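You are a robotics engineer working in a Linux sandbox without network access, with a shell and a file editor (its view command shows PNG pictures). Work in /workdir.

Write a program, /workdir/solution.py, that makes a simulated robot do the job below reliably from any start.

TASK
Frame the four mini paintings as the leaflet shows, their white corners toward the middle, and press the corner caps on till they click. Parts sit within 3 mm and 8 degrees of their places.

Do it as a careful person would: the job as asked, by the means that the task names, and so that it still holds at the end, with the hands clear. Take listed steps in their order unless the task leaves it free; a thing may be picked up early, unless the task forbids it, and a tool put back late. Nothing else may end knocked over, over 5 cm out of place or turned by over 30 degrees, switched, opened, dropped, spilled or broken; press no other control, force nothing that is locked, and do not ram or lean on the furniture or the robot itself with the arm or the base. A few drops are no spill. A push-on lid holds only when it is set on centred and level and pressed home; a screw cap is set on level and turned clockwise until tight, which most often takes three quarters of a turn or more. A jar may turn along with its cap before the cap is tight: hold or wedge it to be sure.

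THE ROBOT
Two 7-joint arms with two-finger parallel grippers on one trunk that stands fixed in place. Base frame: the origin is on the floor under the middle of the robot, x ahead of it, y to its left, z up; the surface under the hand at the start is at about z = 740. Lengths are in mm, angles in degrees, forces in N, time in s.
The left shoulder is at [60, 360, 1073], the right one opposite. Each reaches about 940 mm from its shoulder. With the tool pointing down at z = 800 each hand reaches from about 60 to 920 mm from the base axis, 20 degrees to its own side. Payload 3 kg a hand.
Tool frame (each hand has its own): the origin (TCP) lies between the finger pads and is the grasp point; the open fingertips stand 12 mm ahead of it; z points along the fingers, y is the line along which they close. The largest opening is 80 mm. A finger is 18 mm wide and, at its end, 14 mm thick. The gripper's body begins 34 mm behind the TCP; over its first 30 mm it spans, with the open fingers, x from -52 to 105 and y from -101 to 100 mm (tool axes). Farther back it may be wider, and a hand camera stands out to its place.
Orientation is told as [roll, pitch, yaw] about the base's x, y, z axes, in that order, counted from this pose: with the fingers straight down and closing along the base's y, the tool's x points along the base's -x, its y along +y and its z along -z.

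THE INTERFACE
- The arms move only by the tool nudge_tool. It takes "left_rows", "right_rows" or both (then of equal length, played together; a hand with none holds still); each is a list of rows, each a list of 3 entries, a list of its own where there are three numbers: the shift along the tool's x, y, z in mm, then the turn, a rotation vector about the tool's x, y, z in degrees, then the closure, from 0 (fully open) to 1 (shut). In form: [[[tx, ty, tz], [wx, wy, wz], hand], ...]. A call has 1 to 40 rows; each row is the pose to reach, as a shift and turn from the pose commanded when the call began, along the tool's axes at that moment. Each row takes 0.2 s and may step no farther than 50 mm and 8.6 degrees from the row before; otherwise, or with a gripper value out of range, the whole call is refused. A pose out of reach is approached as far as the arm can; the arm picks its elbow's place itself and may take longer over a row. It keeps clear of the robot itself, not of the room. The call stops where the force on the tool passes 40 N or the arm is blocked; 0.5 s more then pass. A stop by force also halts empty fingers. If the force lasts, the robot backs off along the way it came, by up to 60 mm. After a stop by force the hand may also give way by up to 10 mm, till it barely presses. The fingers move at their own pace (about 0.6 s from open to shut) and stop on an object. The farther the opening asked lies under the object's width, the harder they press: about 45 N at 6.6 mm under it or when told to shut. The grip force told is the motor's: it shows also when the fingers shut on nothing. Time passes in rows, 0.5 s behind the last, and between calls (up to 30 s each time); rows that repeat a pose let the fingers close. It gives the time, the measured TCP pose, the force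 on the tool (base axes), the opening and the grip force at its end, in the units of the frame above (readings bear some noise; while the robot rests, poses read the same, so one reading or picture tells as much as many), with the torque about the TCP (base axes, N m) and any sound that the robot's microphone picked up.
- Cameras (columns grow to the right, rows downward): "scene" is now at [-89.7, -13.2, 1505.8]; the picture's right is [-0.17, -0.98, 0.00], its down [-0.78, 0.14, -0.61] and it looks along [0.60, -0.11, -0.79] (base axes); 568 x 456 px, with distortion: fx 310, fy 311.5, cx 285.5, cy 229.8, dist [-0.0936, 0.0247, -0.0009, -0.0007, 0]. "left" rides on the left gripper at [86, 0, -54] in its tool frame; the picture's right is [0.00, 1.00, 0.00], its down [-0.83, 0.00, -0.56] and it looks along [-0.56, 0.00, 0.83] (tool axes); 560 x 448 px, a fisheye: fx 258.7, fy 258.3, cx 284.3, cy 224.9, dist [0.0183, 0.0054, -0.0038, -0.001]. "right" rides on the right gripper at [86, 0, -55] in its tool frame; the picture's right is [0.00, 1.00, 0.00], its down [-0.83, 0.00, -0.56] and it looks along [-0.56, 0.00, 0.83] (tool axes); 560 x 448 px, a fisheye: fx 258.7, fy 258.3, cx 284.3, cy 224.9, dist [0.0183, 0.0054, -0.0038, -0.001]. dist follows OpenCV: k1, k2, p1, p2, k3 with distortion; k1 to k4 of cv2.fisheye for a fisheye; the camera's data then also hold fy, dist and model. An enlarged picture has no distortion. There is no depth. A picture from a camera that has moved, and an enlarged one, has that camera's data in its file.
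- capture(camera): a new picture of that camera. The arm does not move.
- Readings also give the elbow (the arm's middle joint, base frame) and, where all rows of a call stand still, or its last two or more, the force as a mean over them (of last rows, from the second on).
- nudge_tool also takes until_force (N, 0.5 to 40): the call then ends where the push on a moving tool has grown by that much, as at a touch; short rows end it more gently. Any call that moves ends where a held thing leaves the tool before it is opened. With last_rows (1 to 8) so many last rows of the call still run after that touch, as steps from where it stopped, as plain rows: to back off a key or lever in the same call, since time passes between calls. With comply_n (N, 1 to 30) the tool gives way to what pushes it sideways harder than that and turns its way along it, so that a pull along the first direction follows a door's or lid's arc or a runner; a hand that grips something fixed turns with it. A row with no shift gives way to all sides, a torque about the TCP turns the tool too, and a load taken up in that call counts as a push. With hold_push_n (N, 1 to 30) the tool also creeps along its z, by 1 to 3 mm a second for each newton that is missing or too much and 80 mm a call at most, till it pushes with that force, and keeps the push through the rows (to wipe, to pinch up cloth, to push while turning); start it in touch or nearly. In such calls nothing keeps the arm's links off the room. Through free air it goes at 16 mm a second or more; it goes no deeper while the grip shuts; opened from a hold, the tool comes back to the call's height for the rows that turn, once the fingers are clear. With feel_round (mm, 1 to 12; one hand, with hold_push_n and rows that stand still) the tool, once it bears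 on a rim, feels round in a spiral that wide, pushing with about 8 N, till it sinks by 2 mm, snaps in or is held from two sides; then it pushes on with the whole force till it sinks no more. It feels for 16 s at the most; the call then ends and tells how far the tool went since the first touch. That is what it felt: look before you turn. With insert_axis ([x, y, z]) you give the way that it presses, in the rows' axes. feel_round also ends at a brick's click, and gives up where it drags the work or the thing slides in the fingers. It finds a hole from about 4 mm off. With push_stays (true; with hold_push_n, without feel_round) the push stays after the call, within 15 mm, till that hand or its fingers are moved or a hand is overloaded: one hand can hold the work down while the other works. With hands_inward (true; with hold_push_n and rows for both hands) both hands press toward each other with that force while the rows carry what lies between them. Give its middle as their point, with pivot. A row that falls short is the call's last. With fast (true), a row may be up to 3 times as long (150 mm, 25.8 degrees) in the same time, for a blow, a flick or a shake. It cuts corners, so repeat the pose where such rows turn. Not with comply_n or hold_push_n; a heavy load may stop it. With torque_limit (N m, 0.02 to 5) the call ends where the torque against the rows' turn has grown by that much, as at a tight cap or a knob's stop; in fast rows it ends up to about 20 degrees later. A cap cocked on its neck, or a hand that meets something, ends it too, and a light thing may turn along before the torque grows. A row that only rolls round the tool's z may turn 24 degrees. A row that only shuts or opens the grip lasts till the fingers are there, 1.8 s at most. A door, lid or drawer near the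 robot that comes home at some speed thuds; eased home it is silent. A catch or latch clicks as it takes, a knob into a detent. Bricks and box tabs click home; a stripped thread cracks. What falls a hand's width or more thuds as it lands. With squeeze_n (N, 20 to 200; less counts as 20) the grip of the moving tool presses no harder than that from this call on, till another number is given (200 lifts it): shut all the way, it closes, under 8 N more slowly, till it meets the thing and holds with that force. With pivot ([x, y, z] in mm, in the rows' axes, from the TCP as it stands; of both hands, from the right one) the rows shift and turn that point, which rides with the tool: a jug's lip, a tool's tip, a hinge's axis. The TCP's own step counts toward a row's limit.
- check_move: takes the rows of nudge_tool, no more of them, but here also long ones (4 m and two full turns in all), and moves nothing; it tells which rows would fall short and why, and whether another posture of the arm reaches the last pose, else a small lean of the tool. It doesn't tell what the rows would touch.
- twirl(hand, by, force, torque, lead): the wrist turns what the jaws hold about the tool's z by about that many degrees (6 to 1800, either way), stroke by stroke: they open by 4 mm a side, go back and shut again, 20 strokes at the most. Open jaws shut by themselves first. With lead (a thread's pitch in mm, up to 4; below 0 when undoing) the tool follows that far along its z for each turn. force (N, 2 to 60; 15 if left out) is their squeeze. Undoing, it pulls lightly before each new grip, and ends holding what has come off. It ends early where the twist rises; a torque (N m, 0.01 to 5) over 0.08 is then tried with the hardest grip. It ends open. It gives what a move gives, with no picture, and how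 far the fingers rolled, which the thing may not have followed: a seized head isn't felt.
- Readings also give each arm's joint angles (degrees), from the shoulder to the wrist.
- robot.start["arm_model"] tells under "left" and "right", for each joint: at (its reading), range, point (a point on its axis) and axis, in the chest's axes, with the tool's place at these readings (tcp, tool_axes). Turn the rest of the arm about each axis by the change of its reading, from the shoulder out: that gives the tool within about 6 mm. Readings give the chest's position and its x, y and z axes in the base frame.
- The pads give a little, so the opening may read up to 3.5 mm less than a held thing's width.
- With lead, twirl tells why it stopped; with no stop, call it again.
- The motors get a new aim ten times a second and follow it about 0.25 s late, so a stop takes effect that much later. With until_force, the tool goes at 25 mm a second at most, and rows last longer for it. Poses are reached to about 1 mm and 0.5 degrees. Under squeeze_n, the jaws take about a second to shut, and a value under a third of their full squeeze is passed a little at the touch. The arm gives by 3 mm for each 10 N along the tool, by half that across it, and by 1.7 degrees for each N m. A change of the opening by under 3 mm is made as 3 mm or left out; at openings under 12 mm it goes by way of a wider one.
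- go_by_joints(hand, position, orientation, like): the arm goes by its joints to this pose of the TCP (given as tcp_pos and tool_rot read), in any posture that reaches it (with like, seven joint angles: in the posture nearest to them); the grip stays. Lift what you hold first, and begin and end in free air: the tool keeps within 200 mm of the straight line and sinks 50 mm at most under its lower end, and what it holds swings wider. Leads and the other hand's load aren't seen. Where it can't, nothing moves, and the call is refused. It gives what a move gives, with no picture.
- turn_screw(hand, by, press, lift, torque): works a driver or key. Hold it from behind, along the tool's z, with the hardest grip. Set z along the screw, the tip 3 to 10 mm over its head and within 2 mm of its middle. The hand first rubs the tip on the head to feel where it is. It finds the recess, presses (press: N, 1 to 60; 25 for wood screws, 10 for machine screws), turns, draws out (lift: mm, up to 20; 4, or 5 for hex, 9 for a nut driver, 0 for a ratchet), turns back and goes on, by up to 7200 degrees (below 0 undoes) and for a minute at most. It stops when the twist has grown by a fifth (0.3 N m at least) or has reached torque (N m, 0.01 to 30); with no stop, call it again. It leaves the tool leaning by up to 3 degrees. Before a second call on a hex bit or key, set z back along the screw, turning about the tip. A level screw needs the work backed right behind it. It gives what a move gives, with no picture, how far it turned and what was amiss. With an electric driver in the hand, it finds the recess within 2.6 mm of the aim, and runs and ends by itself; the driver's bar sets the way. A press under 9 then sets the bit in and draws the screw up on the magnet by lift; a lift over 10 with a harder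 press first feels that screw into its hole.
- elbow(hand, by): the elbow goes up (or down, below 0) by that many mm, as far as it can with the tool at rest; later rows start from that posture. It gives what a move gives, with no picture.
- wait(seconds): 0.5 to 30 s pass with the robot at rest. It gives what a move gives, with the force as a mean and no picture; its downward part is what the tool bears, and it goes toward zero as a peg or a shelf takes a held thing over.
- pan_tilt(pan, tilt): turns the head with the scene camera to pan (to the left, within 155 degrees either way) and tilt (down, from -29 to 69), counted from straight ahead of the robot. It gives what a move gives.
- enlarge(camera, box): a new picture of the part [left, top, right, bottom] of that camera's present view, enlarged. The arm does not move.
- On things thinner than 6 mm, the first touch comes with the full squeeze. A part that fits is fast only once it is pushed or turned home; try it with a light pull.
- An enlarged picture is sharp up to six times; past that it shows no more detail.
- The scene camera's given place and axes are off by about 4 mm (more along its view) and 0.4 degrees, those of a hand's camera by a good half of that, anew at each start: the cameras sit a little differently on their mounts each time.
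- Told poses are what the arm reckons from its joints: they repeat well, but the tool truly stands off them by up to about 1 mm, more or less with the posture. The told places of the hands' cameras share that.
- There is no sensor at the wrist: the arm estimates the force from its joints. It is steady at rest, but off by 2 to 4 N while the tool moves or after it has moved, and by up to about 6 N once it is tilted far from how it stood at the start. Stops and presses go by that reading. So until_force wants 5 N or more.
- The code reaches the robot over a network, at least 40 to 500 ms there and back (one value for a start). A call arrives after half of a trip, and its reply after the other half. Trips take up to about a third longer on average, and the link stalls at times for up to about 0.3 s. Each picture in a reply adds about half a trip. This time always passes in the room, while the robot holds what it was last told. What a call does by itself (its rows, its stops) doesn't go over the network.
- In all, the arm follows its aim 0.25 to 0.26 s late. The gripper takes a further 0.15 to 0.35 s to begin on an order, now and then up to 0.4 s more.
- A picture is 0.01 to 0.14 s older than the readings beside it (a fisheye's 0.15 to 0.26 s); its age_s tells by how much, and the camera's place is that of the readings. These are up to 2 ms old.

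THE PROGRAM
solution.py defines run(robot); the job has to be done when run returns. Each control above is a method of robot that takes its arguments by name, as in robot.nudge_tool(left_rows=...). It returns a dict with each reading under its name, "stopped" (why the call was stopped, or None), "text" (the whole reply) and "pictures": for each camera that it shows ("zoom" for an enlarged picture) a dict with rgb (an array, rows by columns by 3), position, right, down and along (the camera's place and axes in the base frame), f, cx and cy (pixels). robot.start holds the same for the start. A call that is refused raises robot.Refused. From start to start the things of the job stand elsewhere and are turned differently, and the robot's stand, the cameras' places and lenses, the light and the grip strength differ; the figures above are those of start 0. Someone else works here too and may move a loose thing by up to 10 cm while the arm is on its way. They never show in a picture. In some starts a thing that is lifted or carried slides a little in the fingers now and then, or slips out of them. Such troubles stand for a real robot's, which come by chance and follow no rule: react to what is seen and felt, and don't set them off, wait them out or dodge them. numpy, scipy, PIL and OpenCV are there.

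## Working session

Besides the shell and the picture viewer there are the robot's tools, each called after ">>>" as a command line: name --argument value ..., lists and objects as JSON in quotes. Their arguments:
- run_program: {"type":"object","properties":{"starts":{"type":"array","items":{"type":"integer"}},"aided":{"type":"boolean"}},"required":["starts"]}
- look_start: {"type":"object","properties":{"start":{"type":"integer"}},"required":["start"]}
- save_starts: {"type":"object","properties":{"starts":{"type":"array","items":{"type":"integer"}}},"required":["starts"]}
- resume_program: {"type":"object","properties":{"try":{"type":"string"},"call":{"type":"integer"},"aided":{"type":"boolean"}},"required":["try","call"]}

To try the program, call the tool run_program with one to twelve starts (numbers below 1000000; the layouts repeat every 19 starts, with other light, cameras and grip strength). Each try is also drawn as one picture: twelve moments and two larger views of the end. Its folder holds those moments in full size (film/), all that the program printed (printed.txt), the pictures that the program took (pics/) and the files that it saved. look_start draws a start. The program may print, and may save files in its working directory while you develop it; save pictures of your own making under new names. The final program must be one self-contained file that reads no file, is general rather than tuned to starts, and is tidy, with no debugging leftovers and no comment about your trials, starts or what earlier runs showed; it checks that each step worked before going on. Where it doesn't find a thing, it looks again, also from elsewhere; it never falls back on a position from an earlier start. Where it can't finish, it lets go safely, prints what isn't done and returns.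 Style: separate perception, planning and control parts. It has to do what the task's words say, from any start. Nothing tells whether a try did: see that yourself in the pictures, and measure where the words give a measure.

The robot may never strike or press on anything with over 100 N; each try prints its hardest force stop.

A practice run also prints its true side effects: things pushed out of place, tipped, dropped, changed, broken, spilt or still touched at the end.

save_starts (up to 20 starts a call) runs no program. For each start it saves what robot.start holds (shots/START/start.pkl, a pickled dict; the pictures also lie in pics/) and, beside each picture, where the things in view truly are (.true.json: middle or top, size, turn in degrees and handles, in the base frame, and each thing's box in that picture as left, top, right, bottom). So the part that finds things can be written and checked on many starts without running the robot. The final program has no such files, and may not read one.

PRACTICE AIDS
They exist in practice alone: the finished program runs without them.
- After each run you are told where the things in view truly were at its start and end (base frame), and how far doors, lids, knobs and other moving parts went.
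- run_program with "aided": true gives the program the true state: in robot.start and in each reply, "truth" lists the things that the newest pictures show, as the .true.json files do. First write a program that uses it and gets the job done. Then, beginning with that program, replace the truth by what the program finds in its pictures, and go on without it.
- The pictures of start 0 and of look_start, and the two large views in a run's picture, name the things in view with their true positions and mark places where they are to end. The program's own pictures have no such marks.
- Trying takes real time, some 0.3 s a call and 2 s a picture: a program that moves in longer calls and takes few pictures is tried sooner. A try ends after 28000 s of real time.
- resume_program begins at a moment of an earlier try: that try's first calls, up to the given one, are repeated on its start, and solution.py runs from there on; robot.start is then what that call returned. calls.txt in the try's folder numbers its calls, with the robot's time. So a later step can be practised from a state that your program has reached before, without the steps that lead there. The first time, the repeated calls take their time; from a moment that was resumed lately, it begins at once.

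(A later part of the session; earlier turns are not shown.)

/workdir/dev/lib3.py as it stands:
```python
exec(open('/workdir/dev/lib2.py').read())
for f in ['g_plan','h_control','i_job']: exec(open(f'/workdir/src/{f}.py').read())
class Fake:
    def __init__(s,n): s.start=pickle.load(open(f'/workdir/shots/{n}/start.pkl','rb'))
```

>>> run_program --starts '[114,115,116,117,118,120,121,122]'

```text
start 114: the program did not end by itself; ended at 32 s after 36 calls; force stops 0; side effects: none; picture: runs/023_start114/film.png
truly, at the start (base frame, mm): spacer block middle [438.0, 110.0, 768.0], turned -87.0 degrees; teal mini painting middle [607.0, -267.0, 766.0], turned -24.0 degrees; spacer block middle [342.0, -362.0, 768.0], turned -161.0 degrees; pink mini painting middle [600.0, 110.0, 766.0], turned 90.0 degrees; spacer block middle [375.0, 83.0, 768.0], turned 149.0 degrees; blue mini painting middle [496.0, -461.0, 757.0], turned 179.0 degrees; spacer block middle [356.0, -295.0, 768.0], turned -42.0 degrees; gold mini painting middle [515.0, 110.0, 766.0], turned -90.0 degrees; long rail middle [485.0, 190.0, 770.0], turned 0.0 degrees; short rail middle [485.0, -350.0, 770.0], turned 0.0 degrees; long rail middle [485.0, 245.0, 770.0], turned 0.0 degrees; short rail middle [485.0, -405.0, 770.0], turned 0.0 degrees; corner cap middle [457.0, 287.0, 747.0], turned -4.0 degrees; corner cap middle [653.0, -149.0, 747.0], turned -91.0 degrees; corner cap middle [329.0, -193.0, 765.0], turned 81.0 degrees; corner cap middle [330.0, -61.0, 765.0], turned -80.0 degrees
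truly, at the end (base frame, mm): spacer block middle [438.0, 110.0, 768.0], turned -87.0 degrees; teal mini painting middle [607.0, -267.0, 766.0], turned -24.0 degrees; spacer block middle [342.0, -362.0, 768.0], turned -161.0 degrees; pink mini painting middle [600.0, 110.0, 766.0], turned 90.0 degrees; spacer block middle [375.0, 83.0, 768.0], turned 149.0 degrees; blue mini painting middle [496.0, -461.0, 757.0], turned 179.0 degrees; spacer block middle [356.0, -295.0, 768.0], turned -42.0 degrees; gold mini painting middle [515.0, 110.0, 766.0], turned -90.0 degrees; long rail middle [485.0, 190.0, 770.0], turned 0.0 degrees; short rail middle [485.0, -350.0, 770.0], turned 0.0 degrees; long rail middle [485.0, 245.0, 770.0], turned 0.0 degrees; short rail middle [485.0, -405.0, 770.0], turned 0.0 degrees; corner cap middle [457.0, 287.0, 747.0], turned -4.0 degrees; corner cap middle [653.0, -149.0, 747.0], turned -91.0 degrees; corner cap middle [329.0, -193.0, 765.0], turned 81.0 degrees; corner cap middle [330.0, -61.0, 765.0], turned -80.0 degrees

start 115: the program ran to its end; ended at 708 s after 498 calls; force stops 0; side effects: none; picture: runs/023_start115/film.png
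truly, at the start (base frame, mm): spacer block middle [562.0, 420.0, 768.0], turned 76.0 degrees; teal mini painting middle [515.0, -120.0, 766.0], turned 90.0 degrees; spacer block middle [438.0, -120.0, 768.0], turned -94.0 degrees; pink mini painting middle [600.0, 260.0, 766.0], turned 90.0 degrees; spacer block middle [333.0, 269.0, 768.0], turned -92.0 degrees; blue mini painting middle [600.0, -120.0, 766.0], turned -90.0 degrees; spacer block middle [370.0, -120.0, 768.0], turned -85.0 degrees; gold mini painting middle [515.0, 260.0, 766.0], turned -90.0 degrees; long rail middle [485.0, 340.0, 770.0], turned 0.0 degrees; short rail middle [485.0, -200.0, 770.0], turned 0.0 degrees; long rail middle [393.0, 440.0, 768.0], turned -32.0 degrees; short rail middle [509.0, -321.0, 749.0], turned -11.0 degrees; corner cap middle [335.0, 335.0, 765.0], turned 90.0 degrees; corner cap middle [327.0, -220.0, 765.0], turned -107.0 degrees; corner cap middle [374.0, -59.0, 765.0], turned -125.0 degrees; corner cap middle [326.0, -33.0, 765.0], turned -64.0 degrees
truly, at the end (base frame, mm): teal mini painting middle [534.0, 115.0, 783.0], turned -92.0 degrees; pink mini painting middle [535.0, 28.0, 783.0], turned -91.0 degrees; blue mini painting middle [467.0, 27.0, 783.0], turned -90.0 degrees; gold mini painting middle [466.0, 114.0, 783.0], turned -92.0 degrees; long rail middle [416.0, 70.0, 779.0], turned -90.0 degrees; short rail middle [501.0, -34.0, 779.0], turned 0.0 degrees; long rail middle [585.0, 70.0, 779.0], turned -90.0 degrees; short rail middle [501.0, 176.0, 779.0], turned -180.0 degrees; corner cap middle [417.0, 175.0, 798.0], turned 65.0 degrees; corner cap middle [585.0, 175.0, 798.0], turned -25.0 degrees; corner cap middle [417.0, -33.0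, 798.0], turned -104.0 degrees; corner cap middle [585.0, -33.0, 798.0], turned -63.0 degrees; folded teal painting shirt middle [730.0, 716.0, 771.0], turned -89.0 degrees; red long-sleeved shirt middle [461.0, 724.0, 765.0], its own corners (two of the hem, then the upper outer ends) [[513.0, 640.0, 743.0], [468.0, 845.0, 742.0], [443.0, 769.0, 743.0], [484.0, 694.0, 748.0]], the middle of its top edge [383.0, 741.0, 747.0], 16% lying open; folded teal painting shirt middle [740.0, 720.0, 750.0], turned -91.0 degrees
placed 16 setbacks 1 clock 707.9

start 116: the program ran to its end; ended at 742 s after 509 calls; force stops 0; side effects: none; picture: runs/023_start116/film.png
truly, at the start (base frame, mm): spacer block middle [309.0, 46.0, 768.0], turned 36.0 degrees; teal mini painting middle [419.0, -156.0, 766.0], turned 142.0 degrees; spacer block middle [576.0, -247.0, 768.0], turned 38.0 degrees; pink mini painting middle [550.0, 210.0, 766.0], turned 90.0 degrees; spacer block middle [264.0, 162.0, 763.0], turned 115.0 degrees; blue mini painting middle [550.0, -170.0, 766.0], turned -90.0 degrees; spacer block middle [324.0, -324.0, 768.0], turned 91.0 degrees; gold mini painting middle [472.0, 202.0, 766.0], turned 77.0 degrees; long rail middle [435.0, 290.0, 770.0], turned 0.0 degrees; short rail middle [400.0, -243.0, 770.0], turned -9.0 degrees; long rail middle [564.0, 346.0, 770.0], turned 175.0 degrees; short rail middle [480.0, -355.0, 765.0], turned 157.0 degrees; corner cap middle [412.0, 248.0, 765.0], turned -57.0 degrees; corner cap middle [254.0, -28.0, 747.0], turned -9.0 degrees; corner cap middle [336.0, -48.0, 765.0], turned 178.0 degrees; corner cap middle [318.0, -149.0, 765.0], turned 26.0 degrees
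truly, at the end (base frame, mm): teal mini painting middle [484.0, 64.0, 783.0], turned -89.0 degrees; pink mini painting middle [485.0, -23.0, 783.0], turned -90.0 degrees; spacer block middle [484.0, 64.0, 777.0], turned 90.0 degrees; blue mini painting middle [416.0, -24.0, 783.0], turned -90.0 degrees; gold mini painting middle [416.0, 65.0, 783.0], turned -90.0 degrees; long rail middle [366.0, 21.0, 779.0], turned 90.0 degrees; short rail middle [451.0, -84.0, 779.0], turned 0.0 degrees; long rail middle [535.0, 20.0, 779.0], turned 90.0 degrees; short rail middle [451.0, 125.0, 779.0], turned -180.0 degrees; corner cap middle [367.0, 125.0, 798.0], turned -58.0 degrees; corner cap middle [535.0, 125.0, 798.0], turned 16.0 degrees; corner cap middle [366.0, -83.0, 798.0], turned 178.0 degrees; corner cap middle [534.0, -83.0, 798.0], turned -19.0 degrees; folded teal painting shirt middle [680.0, 665.0, 771.0], turned -89.0 degrees; folded teal painting shirt middle [690.0, 669.0, 750.0], turned -91.0 degrees; red long-sleeved shirt middle [412.0, 674.0, 765.0], its own corners (two of the hem, then the upper outer ends) [[464.0, 590.0, 743.0], [419.0, 795.0, 742.0], [394.0, 719.0, 743.0], [434.0, 644.0, 748.0]], the middle of its top edge [333.0, 690.0, 747.0], 16% lying open
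placed 16 setbacks 4 clock 741.9

start 117: the program did not end by itself; ended at 25 s after 36 calls; force stops 0; side effects: none; picture: runs/023_start117/film.png
truly, at the start (base frame, mm): spacer block middle [342.0, 48.0, 768.0], turned -153.0 degrees; teal mini painting middle [498.0, -257.0, 766.0], turned 150.0 degrees; spacer block middle [385.0, -344.0, 768.0], turned -170.0 degrees; pink mini painting middle [612.0, 107.0, 766.0], turned -143.0 degrees; spacer block middle [317.0, 129.0, 764.0], turned -60.0 degrees; blue mini painting middle [600.0, -270.0, 766.0], turned -90.0 degrees; spacer block middle [588.0, -430.0, 768.0], turned -173.0 degrees; gold mini painting middle [485.0, 107.0, 766.0], turned 93.0 degrees; long rail middle [485.0, 190.0, 770.0], turned 0.0 degrees; short rail middle [588.0, -348.0, 770.0], turned 174.0 degrees; long rail middle [406.0, 301.0, 752.0], turned 174.0 degrees; short rail middle [390.0, -421.0, 770.0], turned 13.0 degrees; corner cap middle [305.0, -316.0, 747.0], turned 65.0 degrees; corner cap middle [426.0, -216.0, 765.0], turned -170.0 degrees; corner cap middle [688.0, -8.0, 747.0], turned -78.0 degrees; corner cap middle [641.0, -159.0, 765.0], turned 149.0 degrees
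truly, at the end (base frame, mm): spacer block middle [342.0, 48.0, 768.0], turned -153.0 degrees; teal mini painting middle [498.0, -257.0, 766.0], turned 150.0 degrees; spacer block middle [385.0, -344.0, 768.0], turned -170.0 degrees; pink mini painting middle [612.0, 107.0, 766.0], turned -143.0 degrees; spacer block middle [317.0, 129.0, 764.0], turned -60.0 degrees; blue mini painting middle [600.0, -270.0, 766.0], turned -90.0 degrees; spacer block middle [588.0, -430.0, 768.0], turned -173.0 degrees; gold mini painting middle [485.0, 107.0, 766.0], turned 93.0 degrees; long rail middle [485.0, 190.0, 770.0], turned 0.0 degrees; short rail middle [588.0, -348.0, 770.0], turned 174.0 degrees; long rail middle [406.0, 301.0, 752.0], turned 174.0 degrees; short rail middle [390.0, -421.0, 770.0], turned 13.0 degrees; corner cap middle [305.0, -316.0, 747.0], turned 65.0 degrees; corner cap middle [426.0, -216.0, 765.0], turned -170.0 degrees; corner cap middle [688.0, -8.0, 747.0], turned -78.0 degrees; corner cap middle [641.0, -159.0, 765.0], turned 149.0 degrees

start 118: the program did not end by itself; ended at 38 s after 36 calls; force stops 0; side effects: none; picture: runs/023_start118/film.png
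truly, at the start (base frame, mm): spacer block middle [382.0, 178.0, 768.0], turned -51.0 degrees; teal mini painting middle [459.0, -237.0, 766.0], turned -86.0 degrees; spacer block middle [366.0, -247.0, 768.0], turned -111.0 degrees; pink mini painting middle [550.0, 160.0, 766.0], turned 90.0 degrees; spacer block middle [287.0, 157.0, 768.0], turned -7.0 degrees; blue mini painting middle [550.0, -220.0, 766.0], turned -90.0 degrees; spacer block middle [290.0, -213.0, 768.0], turned 52.0 degrees; gold mini painting middle [460.0, 139.0, 766.0], turned 93.0 degrees; long rail middle [435.0, 240.0, 770.0], turned 0.0 degrees; short rail middle [435.0, -300.0, 770.0], turned 0.0 degrees; long rail middle [494.0, 282.0, 770.0], turned 4.0 degrees; short rail middle [374.0, -366.0, 770.0], turned 169.0 degrees; corner cap middle [306.0, 28.0, 765.0], turned -143.0 degrees; corner cap middle [614.0, -138.0, 747.0], turned 153.0 degrees; corner cap middle [295.0, 102.0, 765.0], turned 147.0 degrees; corner cap middle [312.0, -140.0, 765.0], turned -109.0 degrees
truly, at the end (base frame, mm): spacer block middle [382.0, 178.0, 768.0], turned -51.0 degrees; teal mini painting middle [459.0, -237.0, 766.0], turned -86.0 degrees; spacer block middle [366.0, -247.0, 768.0], turned -111.0 degrees; pink mini painting middle [550.0, 160.0, 766.0], turned 90.0 degrees; spacer block middle [287.0, 157.0, 768.0], turned -7.0 degrees; blue mini painting middle [550.0, -220.0, 766.0], turned -90.0 degrees; spacer block middle [290.0, -213.0, 768.0], turned 52.0 degrees; gold mini painting middle [460.0, 139.0, 766.0], turned 93.0 degrees; long rail middle [435.0, 240.0, 770.0], turned 0.0 degrees; short rail middle [435.0, -300.0, 770.0], turned 0.0 degrees; long rail middle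 [494.0, 282.0, 770.0], turned 4.0 degrees; short rail middle [374.0, -366.0, 770.0], turned 169.0 degrees; corner cap middle [306.0, 28.0, 765.0], turned -143.0 degrees; corner cap middle [614.0, -138.0, 747.0], turned 153.0 degrees; corner cap middle [295.0, 102.0, 765.0], turned 147.0 degrees; corner cap middle [312.0, -140.0, 765.0], turned -109.0 degrees

start 120: the program ran to its end; ended at 712 s after 477 calls; force stops 0; side effects: none; picture: runs/023_start120/film.png
truly, at the start (base frame, mm): spacer block middle [631.0, 141.0, 768.0], turned 154.0 degrees; teal mini painting middle [715.0, -220.0, 766.0], turned 90.0 degrees; spacer block middle [753.0, -373.0, 768.0], turned -85.0 degrees; pink mini painting middle [800.0, 160.0, 766.0], turned 90.0 degrees; spacer block middle [545.0, -112.0, 768.0], turned -49.0 degrees; blue mini painting middle [808.0, -277.0, 766.0], turned 104.0 degrees; spacer block middle [549.0, -200.0, 768.0], turned -90.0 degrees; gold mini painting middle [715.0, 160.0, 766.0], turned -90.0 degrees; long rail middle [685.0, 240.0, 770.0], turned 0.0 degrees; short rail middle [602.0, -287.0, 770.0], turned -4.0 degrees; long rail middle [685.0, 295.0, 770.0], turned 0.0 degrees; short rail middle [614.0, -407.0, 766.0], turned -44.0 degrees; corner cap middle [539.0, 239.0, 765.0], turned 176.0 degrees; corner cap middle [563.0, 86.0, 765.0], turned 155.0 degrees; corner cap middle [518.0, -55.0, 747.0], turned -89.0 degrees; corner cap middle [514.0, 64.0, 747.0], turned 148.0 degrees
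truly, at the end (base frame, mm): teal mini painting middle [734.0, 14.0, 783.0], turned -91.0 degrees; spacer block middle [735.0, -74.0, 777.0], turned -90.0 degrees; pink mini painting middle [736.0, -75.0, 783.0], turned -90.0 degrees; spacer block middle [666.0, -74.0, 777.0], turned -89.0 degrees; blue mini painting middle [666.0, -75.0, 783.0], turned -89.0 degrees; gold mini painting middle [667.0, 13.0, 783.0], turned -91.0 degrees; long rail middle [616.0, -30.0, 779.0], turned -90.0 degrees; short rail middle [700.0, -134.0, 779.0], turned 0.0 degrees; long rail middle [785.0, -30.0, 779.0], turned -90.0 degrees; short rail middle [701.0, 75.0, 779.0], turned 0.0 degrees; corner cap middle [617.0, -134.0, 798.0], turned 149.0 degrees; corner cap middle [617.0, 74.0, 798.0], turned 156.0 degrees; corner cap middle [785.0, -134.0, 798.0], turned -49.0 degrees; corner cap middle [785.0, 74.0, 798.0], turned 156.0 degrees; red long-sleeved shirt middle [662.0, 624.0, 765.0], its own corners (two of the hem, then the upper outer ends) [[714.0, 540.0, 743.0], [669.0, 745.0, 742.0], [644.0, 669.0, 743.0], [684.0, 594.0, 748.0]], the middle of its top edge [583.0, 640.0, 747.0], 16% lying open
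placed 16 setbacks 0 clock 711.8

start 121: the program ran to its end; ended at 771 s after 522 calls; force stops 0; side effects: none; picture: runs/023_start121/film.png
truly, at the start (base frame, mm): spacer block middle [438.0, 210.0, 768.0], turned -87.0 degrees; teal mini painting middle [515.0, -170.0, 766.0], turned 90.0 degrees; spacer block middle [561.0, -314.0, 768.0], turned 11.0 degrees; pink mini painting middle [634.0, 231.0, 766.0], turned -83.0 degrees; spacer block middle [552.0, 242.0, 768.0], turned -1.0 degrees; blue mini painting middle [618.0, -164.0, 766.0], turned -94.0 degrees; spacer block middle [370.0, -170.0, 768.0], turned -85.0 degrees; gold mini painting middle [350.0, 113.0, 766.0], turned -166.0 degrees; long rail middle [485.0, 290.0, 770.0], turned 0.0 degrees; short rail middle [457.0, -239.0, 770.0], turned 179.0 degrees; long rail middle [469.0, 378.0, 770.0], turned -174.0 degrees; short rail middle [422.0, -365.0, 749.0], turned 10.0 degrees; corner cap middle [386.0, -9.0, 765.0], turned 95.0 degrees; corner cap middle [359.0, 251.0, 765.0], turned -69.0 degrees; corner cap middle [417.0, -122.0, 765.0], turned 167.0 degrees; corner cap middle [314.0, -223.0, 747.0], turned 92.0 degrees
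truly, at the end (base frame, mm): teal mini painting middle [534.0, 64.0, 783.0], turned -92.0 degrees; pink mini painting middle [535.0, -24.0, 783.0], turned -90.0 degrees; blue mini painting middle [466.0, -23.0, 783.0], turned -90.0 degrees; gold mini painting middle [467.0, 64.0, 783.0], turned -90.0 degrees; long rail middle [416.0, 20.0, 779.0], turned -90.0 degrees; short rail middle [501.0, -84.0, 779.0], turned -180.0 degrees; long rail middle [585.0, 20.0, 779.0], turned 90.0 degrees; short rail middle [499.0, 125.0, 779.0], turned -180.0 degrees; corner cap middle [416.0, -84.0, 798.0], turned 95.0 degrees; corner cap middle [416.0, 124.0, 798.0], turned -83.0 degrees; corner cap middle [584.0, -83.0, 798.0], turned 165.0 degrees; corner cap middle [584.0, 125.0, 798.0], turned 113.0 degrees; folded teal painting shirt middle [730.0, 665.0, 771.0], turned -89.0 degrees; red long-sleeved shirt middle [462.0, 674.0, 765.0], its own corners (two of the hem, then the upper outer ends) [[514.0, 590.0, 743.0], [469.0, 795.0, 742.0], [444.0, 719.0, 743.0], [484.0, 644.0, 748.0]], the middle of its top edge [383.0, 690.0, 747.0], 16% lying open; folded teal painting shirt middle [740.0, 669.0, 750.0], turned -91.0 degrees
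placed 16 setbacks 2 clock 771.0

start 122: the program ran to its end; ended at 784 s after 551 calls; force stops 0; side effects: none; picture: runs/023_start122/film.png
truly, at the start (base frame, mm): spacer block middle [360.0, 277.0, 768.0], turned 104.0 degrees; teal mini painting middle [465.0, -120.0, 766.0], turned 90.0 degrees; spacer block middle [388.0, -120.0, 768.0], turned -94.0 degrees; pink mini painting middle [557.0, 244.0, 766.0], turned 89.0 degrees; spacer block middle [280.0, 257.0, 768.0], turned 117.0 degrees; blue mini painting middle [550.0, -120.0, 766.0], turned -90.0 degrees; spacer block middle [320.0, -120.0, 768.0], turned -85.0 degrees; gold mini painting middle [465.0, 260.0, 766.0], turned -90.0 degrees; long rail middle [435.0, 340.0, 770.0], turned 0.0 degrees; short rail middle [418.0, -306.0, 749.0], turned -178.0 degrees; long rail middle [509.0, 447.0, 767.0], turned -40.0 degrees; short rail middle [440.0, -225.0, 770.0], turned -164.0 degrees; corner cap middle [603.0, 171.0, 747.0], turned 88.0 degrees; corner cap middle [319.0, 86.0, 765.0], turned -9.0 degrees; corner cap middle [307.0, 190.0, 765.0], turned 16.0 degrees; corner cap middle [290.0, -207.0, 765.0], turned 77.0 degrees
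truly, at the end (base frame, mm): teal mini painting middle [484.0, 114.0, 783.0], turned -92.0 degrees; pink mini painting middle [485.0, 27.0, 783.0], turned -93.0 degrees; spacer block middle [485.0, 115.0, 777.0], turned 88.0 degrees; blue mini painting middle [417.0, 26.0, 783.0], turned -90.0 degrees; gold mini painting middle [417.0, 114.0, 783.0], turned -89.0 degrees; long rail middle [366.0, 71.0, 779.0], turned -90.0 degrees; short rail middle [451.0, 175.0, 779.0], turned 0.0 degrees; long rail middle [535.0, 72.0, 779.0], turned -90.0 degrees; short rail middle [451.0, -34.0, 779.0], turned -180.0 degrees; corner cap middle [535.0, 175.0, 798.0], turned -50.0 degrees; corner cap middle [367.0, -33.0, 798.0], turned -34.0 degrees; corner cap middle [367.0, 175.0, 798.0], turned -16.0 degrees; corner cap middle [535.0, -33.0, 798.0], turned 91.0 degrees; folded teal painting shirt middle [680.0, 716.0, 771.0], turned -89.0 degrees; folded teal painting shirt middle [690.0, 720.0, 750.0], turned -91.0 degrees; red long-sleeved shirt middle [411.0, 724.0, 765.0], its own corners (two of the hem, then the upper outer ends) [[463.0, 640.0, 743.0], [418.0, 845.0, 742.0], [393.0, 769.0, 743.0], [434.0, 694.0, 748.0]], the middle of its top edge [333.0, 741.0, 747.0], 16% lying open
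placed 16 setbacks 3 clock 784.0
```

```bash
cd /workdir; for s in 114 117 118; do echo == $s; ls -la runs/023_start$s | head -20; cat runs/023_start$s/printed.txt; tail -4 runs/023_start$s/log.txt | cut -c1-250; tail -3 runs/023_start$s/calls.txt | cut -c1-250; done; echo; head -30 runs/023_start115/log.txt | cut -c1-150
```

```text
== 114
total 1200
drwxr-xr-x  4 agent agent    4096 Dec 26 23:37 .
drwxr-xr-x 71 agent agent    4096 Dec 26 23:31 ..
-rw-r--r--  1 agent agent     689 Jan  1  1970 calls.txt
drwxr-xr-x  2 agent agent    4096 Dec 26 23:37 film
-rw-r--r--  1 agent agent 1067461 Jan  1  1970 film.png
-rw-r--r--  1 agent agent    1370 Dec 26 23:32 log.txt
drwxr-xr-x  2 agent agent    4096 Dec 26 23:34 pics
-rw-r--r--  1 agent agent       0 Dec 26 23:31 printed.txt
-rw-r--r--  1 agent agent  131945 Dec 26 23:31 solution.py
  22.0 #22       r n 15 to [ 407.9 -217.   973.1] err [0.2 0.1 0.8] 0.3 F [-0.3, -0.3, 0.6] gap 80.1 q [ 12  -4  10 136   1  78   1]   
  25.2 #27       r n 7 to [ 538.1 -237.6  969.7] err [0.6 0.5 0.2] 0.2 F [-0.4, -0.4, 0.5] gap 80.1 q [  8   6   6 124  -2  64  -4]   
  28.9 #32       r n 9 to [ 535.4 -457.7  969.7] err [-0.3 -0.2 -0.7] 0.2 F [0.4, 0.0, 0.8] gap 80.1 q [ -5   5  -6 126  -3  64 -10]   
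  31.5 #35       r n 7 to [ 407.5 -466.   970.4] err [-0.3  0.3 -0.4] 0.2 F [0.5, 0.3, 0.2] gap 80.1 q [ -8  -5  -9 138   0  77   3]   
34 29.4 s check_move
35 31.5 s nudge_tool
36 31.6 s capture
== 117
total 1028
drwxr-xr-x  4 agent agent   4096 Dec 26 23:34 .
drwxr-xr-x 71 agent agent   4096 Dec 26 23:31 ..
-rw-r--r--  1 agent agent    686 Jan  1  1970 calls.txt
drwxr-xr-x  2 agent agent   4096 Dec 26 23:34 film
-rw-r--r--  1 agent agent 891660 Jan  1  1970 film.png
-rw-r--r--  1 agent agent   1388 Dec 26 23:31 log.txt
drwxr-xr-x  2 agent agent   4096 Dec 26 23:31 pics
-rw-r--r--  1 agent agent      0 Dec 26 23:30 printed.txt
-rw-r--r--  1 agent agent 131945 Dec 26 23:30 solution.py
  18.6 #22       r n 15 to [ 408.9 -216.9  972.5] err [-0.6  0.3  0.1] 0.2 F [-0.6, 0.6, -1.6] gap 80.0 q [  6  -4  15 136   2  78   1]   
  21.1 #27       r n 7 to [ 533.4 -235.   975.7] err [ 0.4 -0.1 -0. ] 0.3 F [-1.2, 1.6, -1.2] gap 80.0 q [  4   5  12 125  -3  65  -3]   
  23.9 #32       r n 9 to [ 531.8 -453.5  975.9] err [-0.5 -0.  -0.7] 0.2 F [-1.4, 0.5, -1.0] gap 80.0 q [ -9   4  -1 127  -3  65  -9]   
  25.4 #35       r n 3 to [ 483.  -453.5  977.3] err [ 0.4 -0.  -0.5] 0.3 F [-1.3, 1.2, 1.8] gap 80.0 q [ -9   5  -1 124  -5  80  -8]   
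34 24.2 s check_move
35 25.4 s nudge_tool
36 25.4 s capture
== 118
total 1108
drwxr-xr-x  4 agent agent   4096 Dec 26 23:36 .
drwxr-xr-x 71 agent agent   4096 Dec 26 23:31 ..
-rw-r--r--  1 agent agent    691 Jan  1  1970 calls.txt
drwxr-xr-x  2 agent agent   4096 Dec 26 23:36 film
-rw-r--r--  1 agent agent 971867 Jan  1  1970 film.png
-rw-r--r--  1 agent agent   1374 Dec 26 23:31 log.txt
drwxr-xr-x  2 agent agent   4096 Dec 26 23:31 pics
-rw-r--r--  1 agent agent      0 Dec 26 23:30 printed.txt
-rw-r--r--  1 agent agent 131945 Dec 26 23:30 solution.py
  25.7 #22       r n 15 to [ 369.7 -155.   972.4] err [-0.5 -0.5 -1.1] 0.1 F [2.0, 1.1, 0.9] gap 79.9 q [ 19  -4  16 137  -2  77  -5]   
  30.0 #27       r n 7 to [ 502.  -180.6  974.4] err [-0.1 -0.2  0.1] 0.1 F [0.4, 2.2, 1.2] gap 79.9 q [ 13   3   9 127   0  64   2]   
  34.8 #32       r n 9 to [ 500.1 -400.4  974.3] err [-0.6  0.5  0.5] 0.2 F [0.6, 1.7, 0.7] gap 79.9 q [ -1  -3  -4 134  -2  63  -4]   
  37.2 #35       r n 3 to [ 450.8 -400.4  974.9] err [-0.1  0.9  0.5] 0.1 F [2.2, 2.3, -0.4] gap 79.9 q [ -1  -1  -4 132  -2  79  -4]   
34 35.8 s check_move
35 37.2 s nudge_tool
36 37.5 s capture

   0.0 #0 SURVEY (300,)
   3.6 #2       r n 12 to [ 600.1 -445.  1078. ] err [ 0.2 -0.6  0.2] 0.2 F [1.6, -0.2, -0.7] gap 80.1 q [  1   0 -10 118   0  62  -9]   
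   6.1 #4       l n 9 to [397.6 205.4 970.8] err [ 0.3 -0.1  0.6] 0.2 F [-0.3, -2.4, 0.5] gap 80.1 q [ 13  -4  10 137   3  77   2]   
   8.6 #9       l n 7 to [526.7 224.3 966.9] err [-0.   0.2 -0.4] 0.2 F [-0.5, -0.6, 0.4] gap 80.1 q [ 10   5   7 126  -2  64  -2]   
  11.6 #14       l n 9 to [525.2 444.1 966.9] err [-0.4  0.   0.4] 0.2 F [0.3, -1.9, -0.5] gap 80.1 q [ -4   3  -6 129  -2  63  -8]   
  13.1 #17       l n 3 to [474.  444.1 967.6] err [0.2 0.  0.4] 0.0 F [0.7, -0.5, 0.3] gap 80.1 q [ -3   4  -6 127  -4  78  -8]   
  15.9 #20       l n 9 to [ 599.9  575.  1078. ] err [-0.2 -0.6  0.6] 0.3 F [0.2, -2.3, -0.4] gap 80.1 q [-10   5 -12 111   1  64 -23]   
  19.5 #22       r n 15 to [388.5 -63.3 972. ] err [-0.  -0.3 -0.1] 0.2 F [2.5, -0.2, -0.6] gap 80.1 q [ 28   7  18 123  -9  80 -10]   
  22.5 #27       r n 9 to [525.6 -97.8 975.1] err [0.3 0.  0.1] 0.2 F [0.7, 1.2, -0.3] gap 80.1 q [ 20  12  10 115   0  67   9]   
  25.5 #32       r n 9 to [ 523.  -317.   975.1] err [-0.2 -0.2  0.3] 0.1 F [0.3, -0.2, -1.2] gap 80.1 q [  7   1  -2 130   2  64   4]   
  27.0 #35       r n 3 to [ 473.9 -317.   976.1] err [-0.1  0.1  0.7] 0.1 F [1.5, 0.4, -1.0] gap 80.1 q [  7   2  -2 128   2  80   4]   
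  27.0 #36   found pink painting 0.72 [100.3 190.3   8.3] y90 t0 
  27.0 #36   found gold painting 0.67 [ 14.7 190.3   8.3] y-90 t0 
  27.0 #36   found blue painting 0.66 [ 100.4 -190.     8.2] y-90 t0 
  27.0 #36   found teal painting 0.58 [  15.1 -190.     8.2] y90 t0 
  27.0 #36   found short rail 0.59 [ -15.  -270.    12.7] y-0 t0 
  27.0 #36   found short rail 0.59 [   8.7 -391.5   -8.7] y169 t90 
  27.0 #36   found spacer 0.74 [-167.4  199.    10.1] y88 t0 
  27.0 #36   found spacer 0.74 [ -62.2 -190.1   10.5] y86 t0 
  27.0 #36   found spacer 0.73 [-130.1 -190.1   10.5] y95 t0 
  27.0 #36   found spacer 0.72 [ 61.5 350.5  10.6] y76 t0 
  27.0 #36   found cap 0.70 [-173.1 -290.     6.8] y-0 t0 
  27.0 #36   found cap 0.70 [-174.5 -102.8    6.7] y-0 t0 
  27.0 #36   found cap 0.69 [-126.3 -128.8    6.8] y-0 t0 
  27.0 #36   found cap 0.64 [-165.8  265.7    6.7] y-0 t0 
  27.0 #36   found long rail 0.47 [-108.   369.5   11.2] y147 t14 
  27.0 #36   found long rail 0.44 [-15.4 270.3  12.9] y-0 t0 
  27.0 #36 board [501.4  69.8 756.8] -0.15 mounts [array([-0.3,  0.7, -3.1]), array([1.1, 1.3, 4.3])]
  27.0 #36 FETCH spacer [ -62.2 -190.1   10.5] y86 t0
  27.0 #36   first r c1.1 p0 r0 w32/52 g[-0.  0.  8.] fit [-34. -44.  19.] y90 t0
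```

```bash
cd /workdir && free -m; cat /sys/fs/cgroup/memory.max /sys/fs/cgroup/memory.peak /sys/fs/cgroup/memory.events 2>&1; ulimit -a | grep -E "mem|cpu"; dmesg 2>/dev/null | tail -20; for s in 114 115 116 117 118 120 121 122; do stat -c '%n %y' runs/023_start$s/solution.py runs/023_start$s/log.txt | cut -c1-60; done; ls runs/023_start114/pics | head -40; cat dev/lib4.py
```

```text
               total        used        free      shared  buff/cache   available
Mem:            3984         367        3025          13         825        3617
Swap:              0           0           0
cat: /sys/fs/cgroup/memory.max: No such file or directory
cat: /sys/fs/cgroup/memory.peak: No such file or directory
cat: /sys/fs/cgroup/memory.events: No such file or directory
max locked memory           (kbytes, -l) 8192
max memory size             (kbytes, -m) unlimited
cpu time                   (seconds, -t) unlimited
virtual memory              (kbytes, -v) unlimited
runs/023_start114/solution.py 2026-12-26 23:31:08.564336773 
runs/023_start114/log.txt 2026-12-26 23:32:33.185720723 +000
runs/023_start115/solution.py 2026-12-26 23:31:14.030273617 
runs/023_start115/log.txt 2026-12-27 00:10:45.669804511 +000
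runs/023_start116/solution.py 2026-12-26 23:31:11.931865832 
runs/023_start116/log.txt 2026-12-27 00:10:50.673804694 +000
runs/023_start117/solution.py 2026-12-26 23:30:15.774513119 
runs/023_start117/log.txt 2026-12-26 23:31:32.758084651 +000
runs/023_start118/solution.py 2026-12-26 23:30:15.635730388 
runs/023_start118/log.txt 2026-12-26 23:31:46.918438157 +000
runs/023_start120/solution.py 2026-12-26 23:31:13.060245205 
runs/023_start120/log.txt 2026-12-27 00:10:12.613803303 +000
runs/023_start121/solution.py 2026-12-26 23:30:13.381724802 
runs/023_start121/log.txt 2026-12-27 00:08:14.652851048 +000
runs/023_start122/solution.py 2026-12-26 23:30:15.868016484 
runs/023_start122/log.txt 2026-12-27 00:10:40.442982788 +000
000_left.json
000_left.png
000_right.json
000_right.png
000_scene.json
000_scene.png
006_zoom.json
006_zoom.png
007_zoom.json
007_zoom.png
008_left.json
008_left.png
011_zoom.json
011_zoom.png
012_zoom.json
012_zoom.png
013_left.json
013_left.png
017_left.json
017_left.png
020_left.json
020_left.png
026_zoom.json
026_zoom.png
027_zoom.json
027_zoom.png
028_right.json
028_right.png
032_zoom.json
032_zoom.png
033_zoom.json
033_zoom.png
034_right.json
034_right.png
037_right.json
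037_right.png
041_right.json
041_right.png
exec(open('/workdir/dev/lib3.py').read())
import glob
BY={k.name:k for k in KINDS}
def pic_of(d):
    p=Picture.__new__(Picture); p.__dict__.update(d); p.rgb=d['rgb'].astype(np.float32); p.size=np.array(p.rgb.shape[1::-1]); p.blinds=Boxes(*d['blinds']); p._blurred={}; return p
def ld(run,n,name): return pickle.load(open(glob.glob(f'/workdir/runs/{run}*/p{n:04d}_{name}.pkl')[0],'rb'))
def ortho(pic,frame,xs,ys,z,res=0.05):
    X,Y=np.meshgrid(np.arange(xs[0],xs[1],res),np.arange(ys[1],ys[0],-res))
    P=apply(frame,np.stack([X,Y,np.full_like(X,z)],-1)); uv=pic.project(P)[0].astype(np.float32)
    im=cv2.remap(pic.rgb,uv,None,cv2.INTER_CUBIC); im=(255*(np.clip(im,0,255)[...,::-1]/255.)**0.7).astype(np.uint8).copy()
    for x in range(int(xs[0])+1,int(xs[1])):
        u=int((x-xs[0])/res); cv2.line(im,(u,0),(u,14 if x%5==0 else 6),(0,0,255))
        if x%5==0: cv2.putText(im,str(x),(u-10,28),0,0.4,(0,0,255))
    for y in range(int(ys[0])+1,int(ys[1])):
        v=int((ys[1]-y)/res); cv2.line(im,(0,v),(14 if y%5==0 else 6,v),(0,0,255))
        if y%5==0: cv2.putText(im,str(y),(16,v+4),0,0.4,(0,0,255))
    return im
def job_of(st,n=0):
    job=Job.__new__(Job); job.hands=[Hand(Fake(n),k) for k in ('left','right')]; sc=job.scene=Scene(st['board']); job.planner=Planner(sc,job.hands)
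    sc.leaflet=Boxes(*st['leaflet']); sc.surveyed_board=st.get('datum',st['board'])
    for name,fr,score,place,held,det,sb in st['parts']:
        k=BY[name]; sc.parts.append(Part(k,fr,score,None if place is None else [p for p in k.places if np.allclose(p,place)][0],held,det,sb))
    for h,d in zip(job.hands,st['hands']):
        h.reach.failed=d.pop('failed'); l=d.pop('load'); h.__dict__.update(d)
        if l: h.load=Load(sc.parts[l[0]],*l[1:])
    return job
```

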